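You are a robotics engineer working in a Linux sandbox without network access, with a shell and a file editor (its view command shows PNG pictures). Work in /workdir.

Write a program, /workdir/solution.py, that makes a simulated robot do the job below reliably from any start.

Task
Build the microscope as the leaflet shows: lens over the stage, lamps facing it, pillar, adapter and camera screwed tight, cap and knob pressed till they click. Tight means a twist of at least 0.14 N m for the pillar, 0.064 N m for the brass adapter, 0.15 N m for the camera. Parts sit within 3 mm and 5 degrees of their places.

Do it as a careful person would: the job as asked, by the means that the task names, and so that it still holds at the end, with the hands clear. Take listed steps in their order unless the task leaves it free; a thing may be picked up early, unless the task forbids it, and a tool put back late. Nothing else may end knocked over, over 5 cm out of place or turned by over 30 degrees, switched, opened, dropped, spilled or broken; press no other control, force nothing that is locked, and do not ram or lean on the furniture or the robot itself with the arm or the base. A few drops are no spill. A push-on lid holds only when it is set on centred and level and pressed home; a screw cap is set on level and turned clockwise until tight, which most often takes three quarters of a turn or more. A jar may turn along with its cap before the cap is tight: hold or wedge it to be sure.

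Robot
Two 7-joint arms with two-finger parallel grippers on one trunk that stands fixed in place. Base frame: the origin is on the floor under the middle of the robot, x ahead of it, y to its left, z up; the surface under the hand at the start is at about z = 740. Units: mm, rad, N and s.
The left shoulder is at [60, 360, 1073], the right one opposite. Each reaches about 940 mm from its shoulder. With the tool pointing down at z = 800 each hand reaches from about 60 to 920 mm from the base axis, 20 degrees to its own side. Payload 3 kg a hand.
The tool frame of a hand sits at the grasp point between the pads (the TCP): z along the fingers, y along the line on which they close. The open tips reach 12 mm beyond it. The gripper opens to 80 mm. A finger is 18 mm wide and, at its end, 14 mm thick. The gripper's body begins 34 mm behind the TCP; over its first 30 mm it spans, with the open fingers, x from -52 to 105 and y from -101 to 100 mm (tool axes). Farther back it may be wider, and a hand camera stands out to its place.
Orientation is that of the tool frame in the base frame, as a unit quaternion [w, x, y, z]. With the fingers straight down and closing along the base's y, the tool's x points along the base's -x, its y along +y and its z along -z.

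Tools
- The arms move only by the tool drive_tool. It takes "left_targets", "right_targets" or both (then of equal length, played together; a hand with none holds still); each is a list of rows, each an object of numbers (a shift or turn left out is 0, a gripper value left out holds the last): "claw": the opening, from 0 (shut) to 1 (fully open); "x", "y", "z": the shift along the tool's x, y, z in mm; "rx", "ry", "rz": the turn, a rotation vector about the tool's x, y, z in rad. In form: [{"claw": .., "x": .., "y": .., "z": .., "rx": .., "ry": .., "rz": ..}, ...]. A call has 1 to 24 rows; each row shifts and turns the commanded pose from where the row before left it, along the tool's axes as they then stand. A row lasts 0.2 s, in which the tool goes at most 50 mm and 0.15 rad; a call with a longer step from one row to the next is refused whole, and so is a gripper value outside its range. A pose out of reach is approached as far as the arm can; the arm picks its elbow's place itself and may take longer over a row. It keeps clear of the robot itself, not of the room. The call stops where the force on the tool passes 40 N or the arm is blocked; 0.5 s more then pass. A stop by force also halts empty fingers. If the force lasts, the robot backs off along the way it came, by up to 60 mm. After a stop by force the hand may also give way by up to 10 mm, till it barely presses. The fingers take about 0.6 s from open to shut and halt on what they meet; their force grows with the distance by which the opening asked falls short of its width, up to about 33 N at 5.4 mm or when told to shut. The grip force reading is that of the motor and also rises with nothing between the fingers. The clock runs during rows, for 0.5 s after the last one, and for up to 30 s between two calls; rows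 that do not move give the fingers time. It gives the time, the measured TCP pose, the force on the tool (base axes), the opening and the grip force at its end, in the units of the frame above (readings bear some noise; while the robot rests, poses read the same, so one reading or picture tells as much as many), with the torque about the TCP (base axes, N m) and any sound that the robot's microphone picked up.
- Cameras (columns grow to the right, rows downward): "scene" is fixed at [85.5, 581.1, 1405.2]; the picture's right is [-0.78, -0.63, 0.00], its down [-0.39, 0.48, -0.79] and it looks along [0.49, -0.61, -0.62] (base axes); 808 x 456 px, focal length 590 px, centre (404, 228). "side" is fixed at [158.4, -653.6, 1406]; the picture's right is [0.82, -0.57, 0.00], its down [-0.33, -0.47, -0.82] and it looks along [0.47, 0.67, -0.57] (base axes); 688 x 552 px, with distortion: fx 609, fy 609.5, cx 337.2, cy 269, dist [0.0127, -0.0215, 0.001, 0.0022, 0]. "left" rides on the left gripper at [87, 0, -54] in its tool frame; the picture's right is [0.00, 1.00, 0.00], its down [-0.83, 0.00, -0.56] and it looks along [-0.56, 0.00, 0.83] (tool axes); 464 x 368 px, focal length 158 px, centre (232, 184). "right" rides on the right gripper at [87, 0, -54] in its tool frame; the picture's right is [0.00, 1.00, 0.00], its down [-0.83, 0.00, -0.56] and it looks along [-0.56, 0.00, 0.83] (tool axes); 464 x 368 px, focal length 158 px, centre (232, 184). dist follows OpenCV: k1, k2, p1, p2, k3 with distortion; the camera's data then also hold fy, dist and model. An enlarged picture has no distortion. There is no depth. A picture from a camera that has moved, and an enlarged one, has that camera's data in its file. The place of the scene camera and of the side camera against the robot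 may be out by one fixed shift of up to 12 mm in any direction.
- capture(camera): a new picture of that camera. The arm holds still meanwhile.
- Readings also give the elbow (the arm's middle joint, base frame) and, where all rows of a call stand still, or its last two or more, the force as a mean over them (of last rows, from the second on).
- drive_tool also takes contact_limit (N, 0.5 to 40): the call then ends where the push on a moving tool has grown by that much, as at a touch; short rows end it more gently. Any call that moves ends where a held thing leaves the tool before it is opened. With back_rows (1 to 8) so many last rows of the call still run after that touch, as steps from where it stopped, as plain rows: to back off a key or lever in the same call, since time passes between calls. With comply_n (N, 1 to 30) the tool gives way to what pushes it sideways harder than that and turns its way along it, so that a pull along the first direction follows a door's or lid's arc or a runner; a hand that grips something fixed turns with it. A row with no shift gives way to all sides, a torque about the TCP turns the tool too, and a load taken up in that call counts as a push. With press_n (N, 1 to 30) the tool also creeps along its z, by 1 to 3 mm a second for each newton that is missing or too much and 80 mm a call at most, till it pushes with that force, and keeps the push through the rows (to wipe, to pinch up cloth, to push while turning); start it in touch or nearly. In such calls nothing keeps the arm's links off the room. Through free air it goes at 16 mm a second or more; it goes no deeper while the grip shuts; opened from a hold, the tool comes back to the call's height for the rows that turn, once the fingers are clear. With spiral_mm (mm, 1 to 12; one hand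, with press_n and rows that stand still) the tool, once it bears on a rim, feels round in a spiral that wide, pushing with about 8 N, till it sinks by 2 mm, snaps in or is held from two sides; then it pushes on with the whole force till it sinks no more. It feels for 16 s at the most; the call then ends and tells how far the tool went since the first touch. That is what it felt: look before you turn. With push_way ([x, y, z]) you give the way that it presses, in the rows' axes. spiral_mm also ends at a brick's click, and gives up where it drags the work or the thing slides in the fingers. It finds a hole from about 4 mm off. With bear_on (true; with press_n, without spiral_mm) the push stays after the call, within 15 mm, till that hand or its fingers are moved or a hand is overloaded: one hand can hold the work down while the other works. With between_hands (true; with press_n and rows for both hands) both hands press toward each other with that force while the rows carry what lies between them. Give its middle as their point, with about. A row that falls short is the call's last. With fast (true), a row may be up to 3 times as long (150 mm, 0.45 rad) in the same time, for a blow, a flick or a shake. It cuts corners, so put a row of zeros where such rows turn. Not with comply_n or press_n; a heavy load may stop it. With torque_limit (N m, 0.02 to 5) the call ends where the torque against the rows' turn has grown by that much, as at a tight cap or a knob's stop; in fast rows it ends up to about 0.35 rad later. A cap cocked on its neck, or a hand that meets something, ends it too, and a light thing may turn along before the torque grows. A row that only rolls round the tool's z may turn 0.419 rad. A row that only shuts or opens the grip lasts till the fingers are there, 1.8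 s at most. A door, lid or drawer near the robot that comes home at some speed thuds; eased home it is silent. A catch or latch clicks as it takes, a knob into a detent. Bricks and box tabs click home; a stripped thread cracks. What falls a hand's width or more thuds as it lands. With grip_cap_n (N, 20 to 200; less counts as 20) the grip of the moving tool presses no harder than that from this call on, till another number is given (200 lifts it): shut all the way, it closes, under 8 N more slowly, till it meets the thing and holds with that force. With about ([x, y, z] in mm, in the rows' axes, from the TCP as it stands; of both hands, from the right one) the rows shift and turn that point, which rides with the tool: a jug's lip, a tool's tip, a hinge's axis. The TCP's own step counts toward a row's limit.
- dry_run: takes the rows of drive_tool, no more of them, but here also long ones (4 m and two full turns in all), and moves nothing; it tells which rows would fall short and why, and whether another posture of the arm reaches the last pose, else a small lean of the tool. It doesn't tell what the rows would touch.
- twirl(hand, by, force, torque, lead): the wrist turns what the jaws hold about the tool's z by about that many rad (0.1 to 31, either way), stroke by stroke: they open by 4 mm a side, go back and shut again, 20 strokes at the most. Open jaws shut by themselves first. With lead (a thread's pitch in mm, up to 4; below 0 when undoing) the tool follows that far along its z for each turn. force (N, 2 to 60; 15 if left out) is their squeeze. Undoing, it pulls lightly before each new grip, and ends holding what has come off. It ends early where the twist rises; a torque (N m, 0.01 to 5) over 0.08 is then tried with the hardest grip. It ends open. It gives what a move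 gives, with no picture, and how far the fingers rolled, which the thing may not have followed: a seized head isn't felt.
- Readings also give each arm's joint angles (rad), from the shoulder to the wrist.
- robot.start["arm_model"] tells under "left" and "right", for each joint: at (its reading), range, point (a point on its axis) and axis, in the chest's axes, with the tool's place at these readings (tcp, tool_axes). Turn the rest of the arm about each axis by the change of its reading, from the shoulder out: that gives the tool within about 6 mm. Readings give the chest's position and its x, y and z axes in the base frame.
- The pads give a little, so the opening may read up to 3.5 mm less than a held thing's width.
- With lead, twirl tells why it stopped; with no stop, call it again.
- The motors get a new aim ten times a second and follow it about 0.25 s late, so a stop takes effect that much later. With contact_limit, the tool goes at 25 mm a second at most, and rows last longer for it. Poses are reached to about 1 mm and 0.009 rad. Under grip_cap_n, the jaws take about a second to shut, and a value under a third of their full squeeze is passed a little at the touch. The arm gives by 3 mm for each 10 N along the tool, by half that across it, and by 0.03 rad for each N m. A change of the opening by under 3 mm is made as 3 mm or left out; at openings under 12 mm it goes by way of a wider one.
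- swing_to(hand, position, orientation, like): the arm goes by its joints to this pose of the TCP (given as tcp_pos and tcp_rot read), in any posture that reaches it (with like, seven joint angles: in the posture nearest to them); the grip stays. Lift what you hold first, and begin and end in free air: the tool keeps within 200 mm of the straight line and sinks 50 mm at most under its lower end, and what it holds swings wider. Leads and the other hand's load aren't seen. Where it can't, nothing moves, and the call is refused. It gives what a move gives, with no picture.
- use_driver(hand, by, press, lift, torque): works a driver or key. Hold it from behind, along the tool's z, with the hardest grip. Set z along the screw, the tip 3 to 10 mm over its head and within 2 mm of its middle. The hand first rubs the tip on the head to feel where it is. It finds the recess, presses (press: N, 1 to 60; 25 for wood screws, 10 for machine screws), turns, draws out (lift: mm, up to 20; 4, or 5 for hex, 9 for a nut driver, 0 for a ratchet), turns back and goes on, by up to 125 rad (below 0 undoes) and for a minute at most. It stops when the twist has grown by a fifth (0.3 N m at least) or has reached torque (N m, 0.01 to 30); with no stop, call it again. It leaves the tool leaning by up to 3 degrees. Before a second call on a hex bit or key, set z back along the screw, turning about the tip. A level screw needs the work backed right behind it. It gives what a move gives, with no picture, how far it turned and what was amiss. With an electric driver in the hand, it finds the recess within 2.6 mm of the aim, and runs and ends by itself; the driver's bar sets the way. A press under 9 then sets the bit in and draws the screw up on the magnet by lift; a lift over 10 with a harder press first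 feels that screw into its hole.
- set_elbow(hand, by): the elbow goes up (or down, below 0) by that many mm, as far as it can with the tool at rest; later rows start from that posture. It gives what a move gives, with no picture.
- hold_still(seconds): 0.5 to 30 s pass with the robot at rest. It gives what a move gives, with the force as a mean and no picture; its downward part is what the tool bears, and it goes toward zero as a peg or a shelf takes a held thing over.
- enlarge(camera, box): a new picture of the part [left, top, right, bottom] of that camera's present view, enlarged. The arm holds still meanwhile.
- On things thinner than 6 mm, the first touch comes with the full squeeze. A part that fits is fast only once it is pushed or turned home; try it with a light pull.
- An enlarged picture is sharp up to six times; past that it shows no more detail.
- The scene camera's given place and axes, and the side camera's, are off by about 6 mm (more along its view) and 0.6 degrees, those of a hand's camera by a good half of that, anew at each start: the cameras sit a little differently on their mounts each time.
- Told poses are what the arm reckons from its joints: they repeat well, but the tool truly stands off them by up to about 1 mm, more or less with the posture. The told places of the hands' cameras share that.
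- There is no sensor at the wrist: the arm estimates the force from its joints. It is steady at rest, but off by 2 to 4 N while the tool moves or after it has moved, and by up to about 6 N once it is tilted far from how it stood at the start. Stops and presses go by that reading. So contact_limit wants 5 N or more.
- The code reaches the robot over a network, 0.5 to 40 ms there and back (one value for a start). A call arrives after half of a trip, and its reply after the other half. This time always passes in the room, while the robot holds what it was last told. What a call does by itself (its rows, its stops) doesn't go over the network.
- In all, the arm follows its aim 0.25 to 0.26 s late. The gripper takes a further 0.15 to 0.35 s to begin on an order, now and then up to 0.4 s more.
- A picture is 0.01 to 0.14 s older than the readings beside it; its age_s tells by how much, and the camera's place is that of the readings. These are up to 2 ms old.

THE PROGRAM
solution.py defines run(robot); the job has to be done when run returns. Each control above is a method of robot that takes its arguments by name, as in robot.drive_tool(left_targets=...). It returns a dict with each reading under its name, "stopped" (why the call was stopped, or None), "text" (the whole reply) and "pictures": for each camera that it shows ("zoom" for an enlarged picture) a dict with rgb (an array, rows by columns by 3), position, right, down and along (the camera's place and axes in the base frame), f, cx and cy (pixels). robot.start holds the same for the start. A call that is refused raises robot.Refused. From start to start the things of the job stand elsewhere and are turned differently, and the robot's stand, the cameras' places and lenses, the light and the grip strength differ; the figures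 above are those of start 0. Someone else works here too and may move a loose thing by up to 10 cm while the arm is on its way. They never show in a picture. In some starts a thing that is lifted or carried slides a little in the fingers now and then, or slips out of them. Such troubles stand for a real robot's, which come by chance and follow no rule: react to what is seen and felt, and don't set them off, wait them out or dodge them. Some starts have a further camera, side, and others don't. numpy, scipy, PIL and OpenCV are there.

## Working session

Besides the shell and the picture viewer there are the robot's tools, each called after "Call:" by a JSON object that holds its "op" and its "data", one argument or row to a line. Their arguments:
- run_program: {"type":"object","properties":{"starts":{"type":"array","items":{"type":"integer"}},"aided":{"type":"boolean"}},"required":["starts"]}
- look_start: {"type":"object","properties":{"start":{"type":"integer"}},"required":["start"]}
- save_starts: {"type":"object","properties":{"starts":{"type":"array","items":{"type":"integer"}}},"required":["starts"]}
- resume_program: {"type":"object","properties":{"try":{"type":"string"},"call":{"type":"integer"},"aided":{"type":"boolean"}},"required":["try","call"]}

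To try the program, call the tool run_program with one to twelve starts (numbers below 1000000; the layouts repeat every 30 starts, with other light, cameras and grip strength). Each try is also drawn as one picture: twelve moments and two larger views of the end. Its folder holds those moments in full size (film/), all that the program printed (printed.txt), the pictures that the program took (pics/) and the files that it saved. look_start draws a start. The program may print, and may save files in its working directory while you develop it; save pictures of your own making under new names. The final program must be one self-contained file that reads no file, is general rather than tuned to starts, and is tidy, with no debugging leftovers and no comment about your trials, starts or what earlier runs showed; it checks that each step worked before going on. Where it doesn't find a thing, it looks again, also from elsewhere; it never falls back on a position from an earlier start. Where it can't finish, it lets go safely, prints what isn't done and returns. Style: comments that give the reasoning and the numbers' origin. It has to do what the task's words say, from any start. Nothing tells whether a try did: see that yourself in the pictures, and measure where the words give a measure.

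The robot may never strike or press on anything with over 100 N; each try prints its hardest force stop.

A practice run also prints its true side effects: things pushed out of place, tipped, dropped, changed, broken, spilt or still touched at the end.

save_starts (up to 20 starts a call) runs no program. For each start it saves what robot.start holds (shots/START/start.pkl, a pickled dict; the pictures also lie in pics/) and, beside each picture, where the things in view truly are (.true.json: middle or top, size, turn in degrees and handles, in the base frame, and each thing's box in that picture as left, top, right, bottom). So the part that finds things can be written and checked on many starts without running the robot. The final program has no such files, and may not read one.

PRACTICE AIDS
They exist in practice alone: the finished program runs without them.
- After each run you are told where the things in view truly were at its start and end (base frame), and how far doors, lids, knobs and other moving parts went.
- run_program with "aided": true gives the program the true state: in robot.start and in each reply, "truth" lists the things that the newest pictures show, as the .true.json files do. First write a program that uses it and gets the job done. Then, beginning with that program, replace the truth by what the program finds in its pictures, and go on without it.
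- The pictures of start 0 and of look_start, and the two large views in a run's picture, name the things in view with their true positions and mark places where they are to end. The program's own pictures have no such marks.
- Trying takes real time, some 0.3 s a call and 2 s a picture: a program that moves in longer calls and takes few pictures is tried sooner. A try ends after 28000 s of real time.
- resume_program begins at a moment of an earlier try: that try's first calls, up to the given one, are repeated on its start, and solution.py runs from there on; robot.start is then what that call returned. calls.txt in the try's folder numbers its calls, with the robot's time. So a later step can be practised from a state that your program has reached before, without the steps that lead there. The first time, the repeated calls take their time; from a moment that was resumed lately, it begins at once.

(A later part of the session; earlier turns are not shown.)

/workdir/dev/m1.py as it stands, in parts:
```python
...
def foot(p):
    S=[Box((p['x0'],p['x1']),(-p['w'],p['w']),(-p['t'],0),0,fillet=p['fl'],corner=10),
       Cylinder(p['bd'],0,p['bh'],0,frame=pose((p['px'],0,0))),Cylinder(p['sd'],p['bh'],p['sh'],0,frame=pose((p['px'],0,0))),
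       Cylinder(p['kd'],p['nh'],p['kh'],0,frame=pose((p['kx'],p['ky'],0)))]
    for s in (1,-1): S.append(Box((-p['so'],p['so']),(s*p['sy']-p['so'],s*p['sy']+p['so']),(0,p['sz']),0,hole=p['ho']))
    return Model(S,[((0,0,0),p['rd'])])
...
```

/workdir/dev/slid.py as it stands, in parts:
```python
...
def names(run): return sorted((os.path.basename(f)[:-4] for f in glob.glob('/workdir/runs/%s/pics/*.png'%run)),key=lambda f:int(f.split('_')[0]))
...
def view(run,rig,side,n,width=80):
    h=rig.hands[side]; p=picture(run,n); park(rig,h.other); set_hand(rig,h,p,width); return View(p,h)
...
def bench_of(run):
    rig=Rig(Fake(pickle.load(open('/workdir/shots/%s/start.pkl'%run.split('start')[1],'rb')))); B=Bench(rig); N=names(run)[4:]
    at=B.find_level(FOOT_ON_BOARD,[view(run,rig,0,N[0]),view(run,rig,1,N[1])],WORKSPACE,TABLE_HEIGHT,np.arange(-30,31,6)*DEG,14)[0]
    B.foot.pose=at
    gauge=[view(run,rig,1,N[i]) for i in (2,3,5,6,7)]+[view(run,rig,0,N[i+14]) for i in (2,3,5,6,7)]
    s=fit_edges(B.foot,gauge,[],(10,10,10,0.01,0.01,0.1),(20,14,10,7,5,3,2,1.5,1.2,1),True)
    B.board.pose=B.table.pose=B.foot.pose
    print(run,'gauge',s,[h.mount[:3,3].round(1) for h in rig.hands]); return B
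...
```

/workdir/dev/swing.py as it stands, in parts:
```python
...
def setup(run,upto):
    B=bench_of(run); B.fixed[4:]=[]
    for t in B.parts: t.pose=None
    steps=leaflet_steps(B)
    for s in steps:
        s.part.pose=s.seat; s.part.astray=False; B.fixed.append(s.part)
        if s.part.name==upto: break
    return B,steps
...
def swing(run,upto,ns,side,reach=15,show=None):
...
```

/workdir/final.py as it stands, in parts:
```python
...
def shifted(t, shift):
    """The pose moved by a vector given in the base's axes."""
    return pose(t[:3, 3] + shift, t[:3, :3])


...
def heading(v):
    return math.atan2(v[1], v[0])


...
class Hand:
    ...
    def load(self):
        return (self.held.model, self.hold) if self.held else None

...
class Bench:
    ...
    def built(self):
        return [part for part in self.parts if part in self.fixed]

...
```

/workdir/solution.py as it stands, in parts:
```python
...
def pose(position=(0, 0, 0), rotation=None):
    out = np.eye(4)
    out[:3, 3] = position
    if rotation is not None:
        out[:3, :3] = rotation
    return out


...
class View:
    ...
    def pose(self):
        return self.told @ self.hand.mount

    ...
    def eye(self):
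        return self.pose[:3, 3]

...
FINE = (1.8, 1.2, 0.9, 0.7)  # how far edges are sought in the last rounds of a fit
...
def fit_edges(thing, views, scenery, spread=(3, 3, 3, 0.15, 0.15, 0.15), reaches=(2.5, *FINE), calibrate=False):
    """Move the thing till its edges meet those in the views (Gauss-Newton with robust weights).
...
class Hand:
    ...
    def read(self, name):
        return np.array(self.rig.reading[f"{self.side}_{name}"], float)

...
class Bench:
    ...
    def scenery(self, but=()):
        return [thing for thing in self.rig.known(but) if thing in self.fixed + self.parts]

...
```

View /workdir/runs/068_start402/film.png

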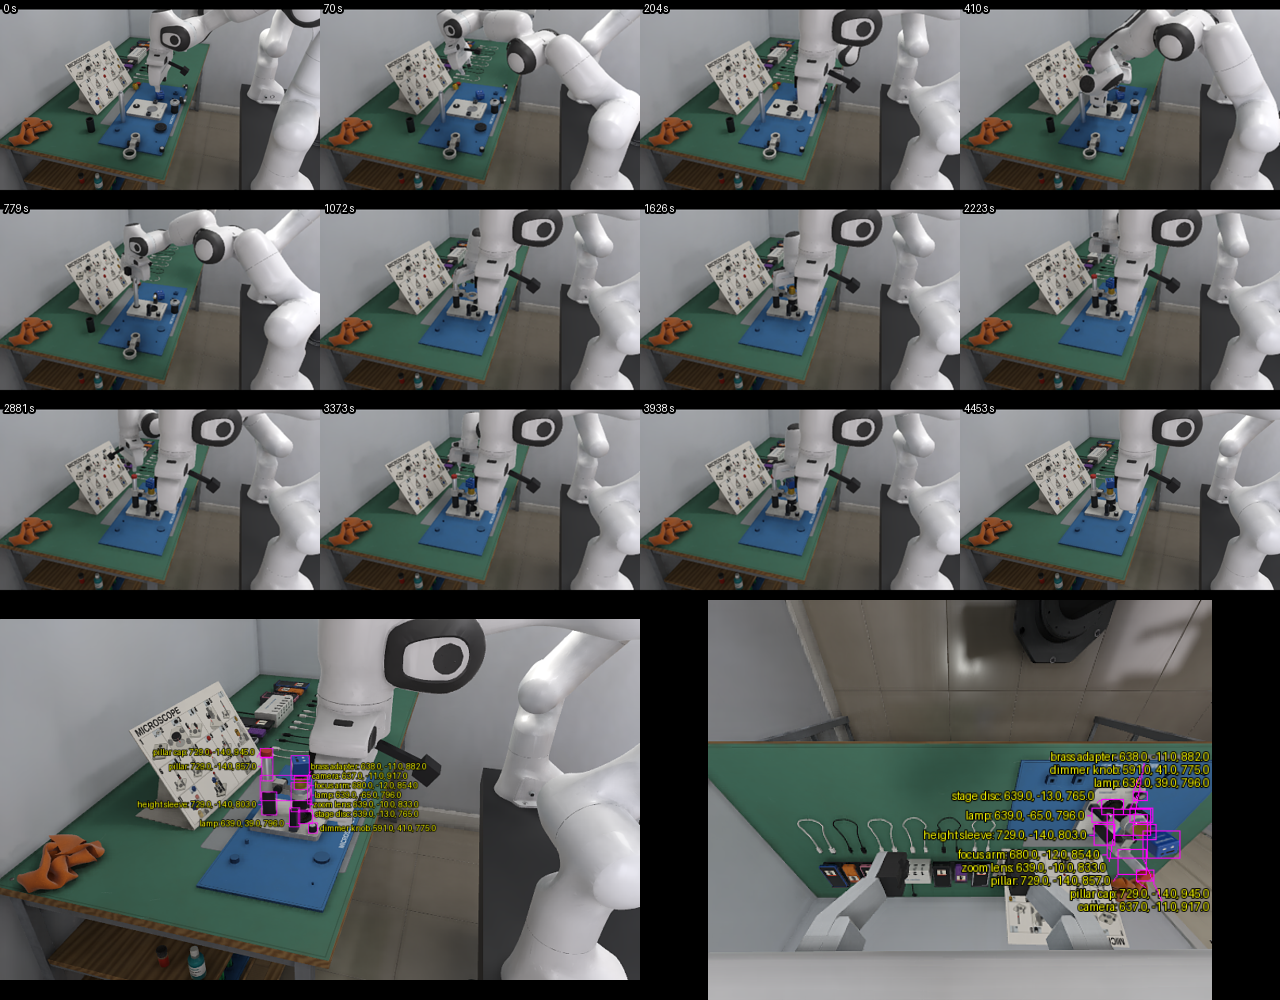

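```bash
cd /workdir && cat > /tmp/dis.py <<'EOF'
exec(open('/workdir/dev/swing.py').read().split("if __name__")[0])
run='068_start402'
B,steps=setup(run,'camera'); rig=B.rig
N=[int(n.split('_')[0]) for n in names(run) if n.endswith('zoom')]
S=set(N); pairs=[n for n in N if n+1 in S and n-1 not in S][-12:]
at=B.foot.pose
for n in pairs:
    r=[]
    for side in (0,1):
        v=view(run,rig,side,n+1); s=fit_edges(B.foot,[v],B.scenery(),(3,3,3,1e-5,1e-5,1e-5),(5,4,3,2,*FINE))[0]; r.append((s,side,(B.foot.pose[:3,3]-at[:3,3]).round(1))); B.foot.pose=at
    print(n,v.eye.round(),'right-hand mount: share %.2f foot seems off by'%r[1][0],r[1][2],flush=True)
EOF
timeout 120 python3 /tmp/dis.py
python3 - <<'EOF'
import math
# true end places from the run's report: disc, lens, adapter, camera (x, y)
E={402:((639,-13),(639,-10),(638,-11),(637,-11)),403:((584,36),(584,36),(582,36),(581,36)),404:((583,-15),(584,-15),(582,-15),(581,-14)),405:((485,37),(485,36),(483,36),(482,36)),406:((583,35),(584,36),(582,36),(581,36)),407:((583,35),(584,35),(583,35),(582,35)),408:((484,-14),(486,-14),(484,-14),(483,-14)),409:((584,-64),(584,-63),(583,-63),(581,-63)),410:((581,83),(582,84),(580,85),(579,85)),411:((583,84),(584,84),(582,84),(581,85)),412:((534,86),(534,84),(532,84),(531,84)),413:((583,-15),(583,-16),(582,-16),(580,-16))}
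for k,(d,l,a,c) in E.items(): print(k,'lens-disc %.1f adapter-lens %.1f camera-adapter %.1f camera-disc %.1f'%(math.dist(d,l),math.dist(l,a),math.dist(a,c),math.dist(d,c)))
EOF
grep -n -i "start [0-9]\|trial\|debug\|open(\|truth\|pickle" solution.py | head
```

```text
402 lens-disc 3.0 adapter-lens 1.4 camera-adapter 1.0 camera-disc 2.8
403 lens-disc 0.0 adapter-lens 2.0 camera-adapter 1.0 camera-disc 3.0
404 lens-disc 1.0 adapter-lens 2.0 camera-adapter 1.4 camera-disc 2.2
405 lens-disc 1.0 adapter-lens 2.0 camera-adapter 1.0 camera-disc 3.2
406 lens-disc 1.4 adapter-lens 2.0 camera-adapter 1.0 camera-disc 2.2
407 lens-disc 1.0 adapter-lens 1.0 camera-adapter 1.0 camera-disc 1.0
408 lens-disc 2.0 adapter-lens 2.0 camera-adapter 1.0 camera-disc 1.0
409 lens-disc 1.0 adapter-lens 1.0 camera-adapter 2.0 camera-disc 3.2
410 lens-disc 1.4 adapter-lens 2.2 camera-adapter 1.0 camera-disc 2.8
411 lens-disc 1.0 adapter-lens 2.0 camera-adapter 1.4 camera-disc 2.2
412 lens-disc 2.0 adapter-lens 2.0 camera-adapter 1.0 camera-disc 3.6
413 lens-disc 1.0 adapter-lens 1.0 camera-adapter 2.0 camera-disc 3.2
Traceback (most recent call last):
  File "/tmp/dis.py", line 1, in <module>
    exec(open('/workdir/dev/swing.py').read().split("if __name__")[0])
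    ~~~~^^^^^^^^^^^^^^^^^^^^^^^^^^^^^^^^^^^^^^^^^^^^^^^^^^^^^^^^^^^^^^
  File "<string>", line 2, in <module>
  File "<string>", line 2, in <module>
  File "<string>", line 2, in <module>
  [Previous line repeated 1 more time]
  File "/workdir/src/a_geom.py", line 11, in <module>
    from scipy.spatial.transform import Rotation
    from scipy._lib import _pep440
    from scipy._lib._testutils import PytestTester
    import inspect
    import dis
  File "/tmp/dis.py", line 1, in <module>
    exec(open('/workdir/dev/swing.py').read().split("if __name__")[0])
    ~~~~^^^^^^^^^^^^^^^^^^^^^^^^^^^^^^^^^^^^^^^^^^^^^^^^^^^^^^^^^^^^^^
  File "<string>", line 2, in <module>
  File "<string>", line 2, in <module>
  File "<string>", line 2, in <module>
  [Previous line repeated 1 more time]
  File "/workdir/src/a_geom.py", line 11, in <module>
    from scipy.spatial.transform import Rotation
    from ._kdtree import *
    from ._ckdtree import cKDTree, cKDTreeNode  # type: ignore[import-not-found]
    ^^^^^^^^^^^^^^^^^^^^^^^^^^^^^^^^^^^^^^^^^^
  File "scipy/spatial/_ckdtree.pyx", line 11, in init scipy.spatial._ckdtree
    from ._base import *
    from ._sputils import (asmatrix, check_reshape_kwargs, check_shape,
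                           get_sum_dtype, isdense, isscalarlike, _todata,
                           matrix, validateaxis, getdtype, is_pydata_spmatrix)
    from scipy._lib._util import np_long, np_ulong
    from scipy._lib._array_api import (Array, array_namespace, is_lazy_array,
                                       is_numpy, is_marray, xp_result_device,
                                       xp_size, xp_result_type)
    from scipy._lib.array_api_compat import (
    ...<11 lines>...
    )
    from numpy import *  # noqa: F403  # pyright: ignore[reportWildcardImportFromLibrary]
    ^^^^^^^^^^^^^^^^^^^
    from . import core, extras
    inner.__doc__ = doc_note(np.inner.__doc__,
                    ~~~~~~~~^^^^^^^^^^^^^^^^^^
                             "Masked values are replaced by 0.")
                             ^^^^^^^^^^^^^^^^^^^^^^^^^^^^^^^^^^^
    notesplit = re.split(r'\n\s*?Notes\n\s*?-----', inspect.cleandoc(initialdoc))
                                                    ^^^^^^^^^^^^^^^^
```

View /workdir/runs/068_start413/film.png

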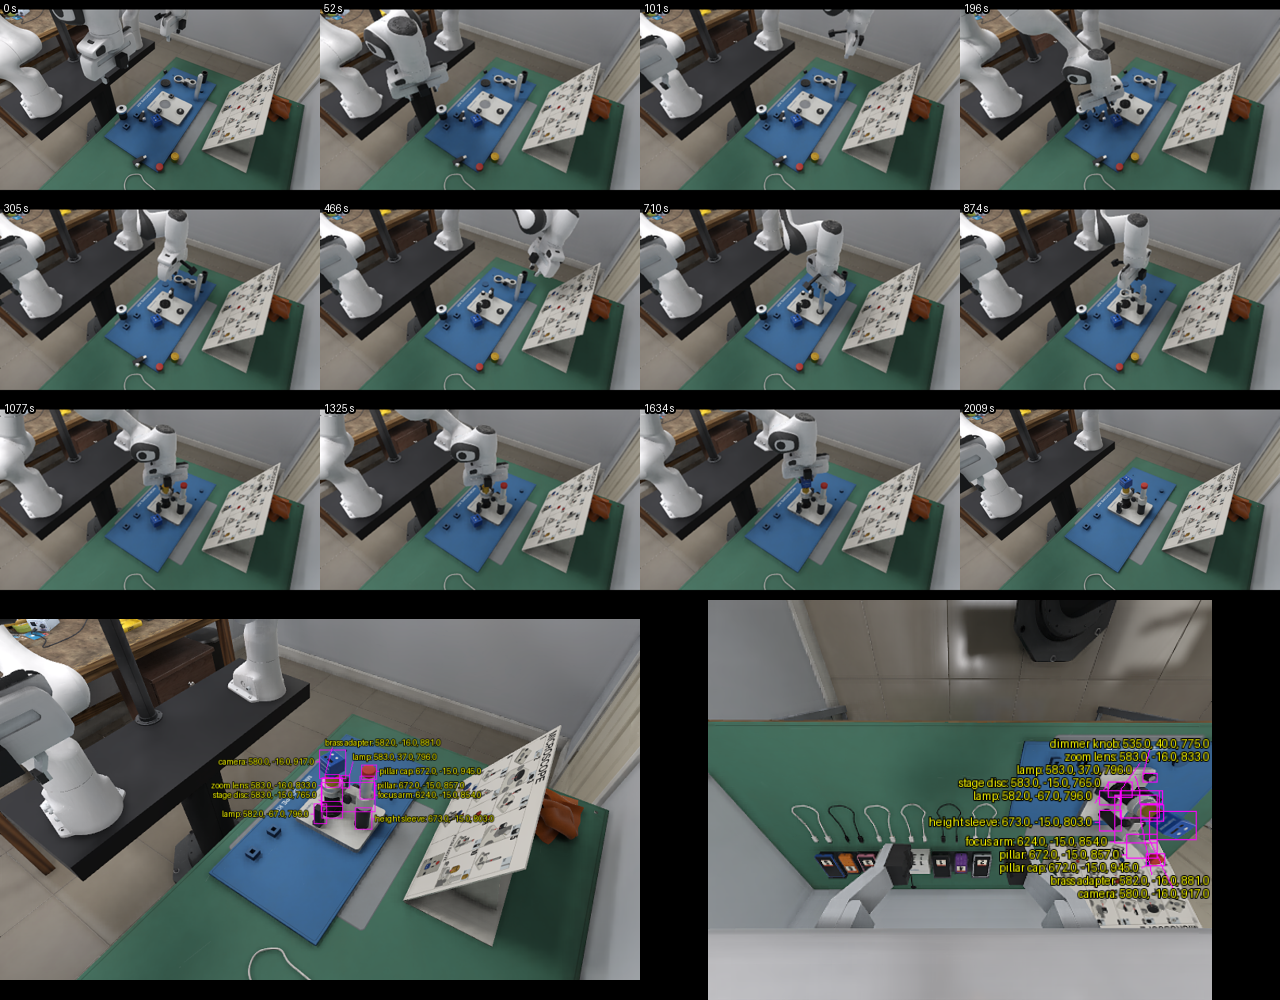

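```bash
cd /workdir && mv /tmp/dis.py /tmp/stands402.py && rm -rf /tmp/__pycache__/dis.* && timeout 200 python3 /tmp/stands402.py; cmp final.py solution.py && python3 -c "import solution; print('imports fine')"
```

```text
068_start402 gauge (0.7795425962146463, 335.4) [array([-3.6,  0.3,  6.1]), array([ 3.9, -0.1,  0.1])]
2940 [ 780. -199. 1021.] right-hand mount: share 0.31 foot seems off by [0.7 2.6 0.8]
2944 [ 526. -161. 1021.] right-hand mount: share 0.53 foot seems off by [4.7 0.3 2.3]
2948 [ 675. -164. 1075.] right-hand mount: share 0.31 foot seems off by [ 2.3  1.5 -0.1]
2952 [ 750.  -15. 1050.] right-hand mount: share 0.38 foot seems off by [ 0.4 -1.5 -0.1]
2957 [ 675. -225. 1020.] right-hand mount: share 0.38 foot seems off by [ 6.  -1.9  1.2]
2961 [ 812.   59. 1076.] right-hand mount: share 0.40 foot seems off by [ 0.6 -1.3  0.5]
2975 [ 675. -163. 1076.] right-hand mount: share 0.31 foot seems off by [ 2.3  1.4 -0.3]
2979 [ 531.  142. 1021.] right-hand mount: share 0.28 foot seems off by [0.2 1.4 0.2]
2984 [ 677. -176.  985.] right-hand mount: share 0.40 foot seems off by [ 5.8 -1.9  1.6]
2989 [ 763.   32. 1108.] right-hand mount: share 0.35 foot seems off by [-0.6 -0.9  0.5]
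2994 [ 674. -178.  984.] right-hand mount: share 0.31 foot seems off by [ 2.6 -1.1 -0.6]
2999 [ 811.   59. 1076.] right-hand mount: share 0.39 foot seems off by [ 0.4 -1.4  0.5]
imports fine
```

```bash
cd /workdir && cat > /tmp/gauge402.py <<'EOF'
exec(open('/workdir/dev/swing.py').read().split("if __name__")[0])
for run in ('062_start348','062_start354','062_start367','066_start402','068_start402'):
    B=bench_of(run); true=None
    for f in glob.glob('/workdir/shots/%s/pics/*.true.json'%run.split('start')[1]):
        d=json.load(open(f)); d=d['things'] if isinstance(d,dict) else d
        for t in d:
            if t['name']=='microscope foot': true=np.array(t['middle'])
    print('   gauged minus true (foot middle to stage = 25 mm):',(B.foot.pose[:3,3]-true+[25,0,0]).round(1),flush=True)
run='068_start402'; B,steps=setup(run,'camera'); rig=B.rig
N=[int(n.split('_')[0]) for n in names(run) if n.endswith('zoom')]; S=set(N)
pairs=[n for n in N if n+1 in S and n-1 not in S][-12:]
move=pose(np.array([639,-13.5,B.foot.pose[2,3]])-B.foot.pose[:3,3])
for t in [B.foot]+B.built(): t.pose=move@t.pose
at=B.foot.pose
for n in pairs:
    v=view(run,rig,1,n+1); r=[]
    for dx in (-8,-4,0,4):
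        B.foot.pose=shifted(at,[dx,0,0]); s=fit_edges(B.foot,[v],B.scenery(),(3,3,3,1e-5,1e-5,0.02),(5,4,3,2,*FINE))[0]; r.append((s,(B.foot.pose[:3,3]-at[:3,3]).round(1).tolist(),np.degrees(heading(B.foot.pose[:3,0]))))
    print(n,v.eye.round(),'share %.2f, foot off its true end place by %s, yaw %.1f'%max(r),flush=True)
EOF
timeout 250 python3 /tmp/gauge402.py
```

```text
062_start348 gauge (0.83011675676476, 332.4) [array([1.2, 0.3, 4.5]), array([ 2.4, -0.7,  2.8])]
Traceback (most recent call last):
  File "/tmp/gauge402.py", line 7, in <module>
    if t['name']=='microscope foot': true=np.array(t['middle'])
                                                   ~^^^^^^^^^^
KeyError: 'middle'
```

```bash
cd /workdir && python3 -c "
import json
d=json.load(open('shots/402/pics/000_scene.true.json')); d=d['things'] if isinstance(d,dict) else d
print([t for t in d if t['name']=='microscope foot'])"; sed -i "s/true=np.array(t\['middle'\])/true=np.array(next(v for k,v in t.items() if k in ('middle','centre','center','position','pos')))/" /tmp/gauge402.py; timeout 250 python3 /tmp/gauge402.py
```

```text
[{'name': 'microscope foot', 'centre': [658.0, -15.0, 764.0], 'size': [148.0, 188.0, 32.0], 'yaw': -90.0, 'tilt': 0, 'foot_top_z': [748.0, 780.0], 'box': [319, 226, 422, 281]}]
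062_start348 gauge (0.83011675676476, 332.4) [array([1.2, 0.3, 4.5]), array([ 2.4, -0.7,  2.8])]
   gauged minus true (foot middle to stage = 25 mm): [-3.3  1.3  0.3]
062_start354 gauge (0.8585597847672681, 334.3) [array([-1.9, -0.4,  9.2]), array([-1.5,  1.2, -2.9])]
   gauged minus true (foot middle to stage = 25 mm): [-2.5 -0.7  0. ]
062_start367 gauge (0.8410012426375528, 336.4) [array([ 1.8, -1.5,  0.9]), array([-1.7, -1.5, -4.4])]
   gauged minus true (foot middle to stage = 25 mm): [-2.4  1.  -0.3]
066_start402 gauge (0.8031655294594998, 335.3) [array([-3.7,  0.6,  6.2]), array([3.5, 0.5, 0.3])]
   gauged minus true (foot middle to stage = 25 mm): [-3.7  0.3 -0.5]
068_start402 gauge (0.7795425962146463, 335.4) [array([-3.6,  0.3,  6.1]), array([ 3.9, -0.1,  0.1])]
   gauged minus true (foot middle to stage = 25 mm): [-4.   0.5 -0.5]
2940 [ 780. -199. 1021.] share 0.67, foot off its true end place by [-1.9, -3.0, -1.7], yaw -0.4
2944 [ 526. -161. 1021.] share 0.79, foot off its true end place by [-2.1, 0.2, -0.6], yaw -0.3
2948 [ 675. -164. 1075.] share 0.71, foot off its true end place by [-1.0, 0.8, -0.3], yaw -0.4
2952 [ 750.  -15. 1050.] share 0.82, foot off its true end place by [1.3, -2.4, -0.1], yaw -0.4
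2957 [ 675. -225. 1020.] share 0.72, foot off its true end place by [-2.5, -1.7, -1.0], yaw -0.2
2961 [ 812.   59. 1076.] share 0.86, foot off its true end place by [1.6, -2.2, -0.3], yaw -0.5
2975 [ 675. -163. 1076.] share 0.75, foot off its true end place by [-1.4, 0.7, -0.3], yaw -0.5
2979 [ 531.  142. 1021.] share 0.84, foot off its true end place by [1.2, 0.6, 0.6], yaw -0.5
2984 [ 677. -176.  985.] share 0.82, foot off its true end place by [-2.8, -1.9, -0.7], yaw -0.4
2989 [ 763.   32. 1108.] share 0.81, foot off its true end place by [1.5, -1.8, 0.3], yaw -0.4
2994 [ 674. -178.  984.] share 0.81, foot off its true end place by [-2.3, -1.9, -0.8], yaw -0.4
2999 [ 811.   59. 1076.] share 0.84, foot off its true end place by [2.1, -2.3, -0.2], yaw -0.5
```

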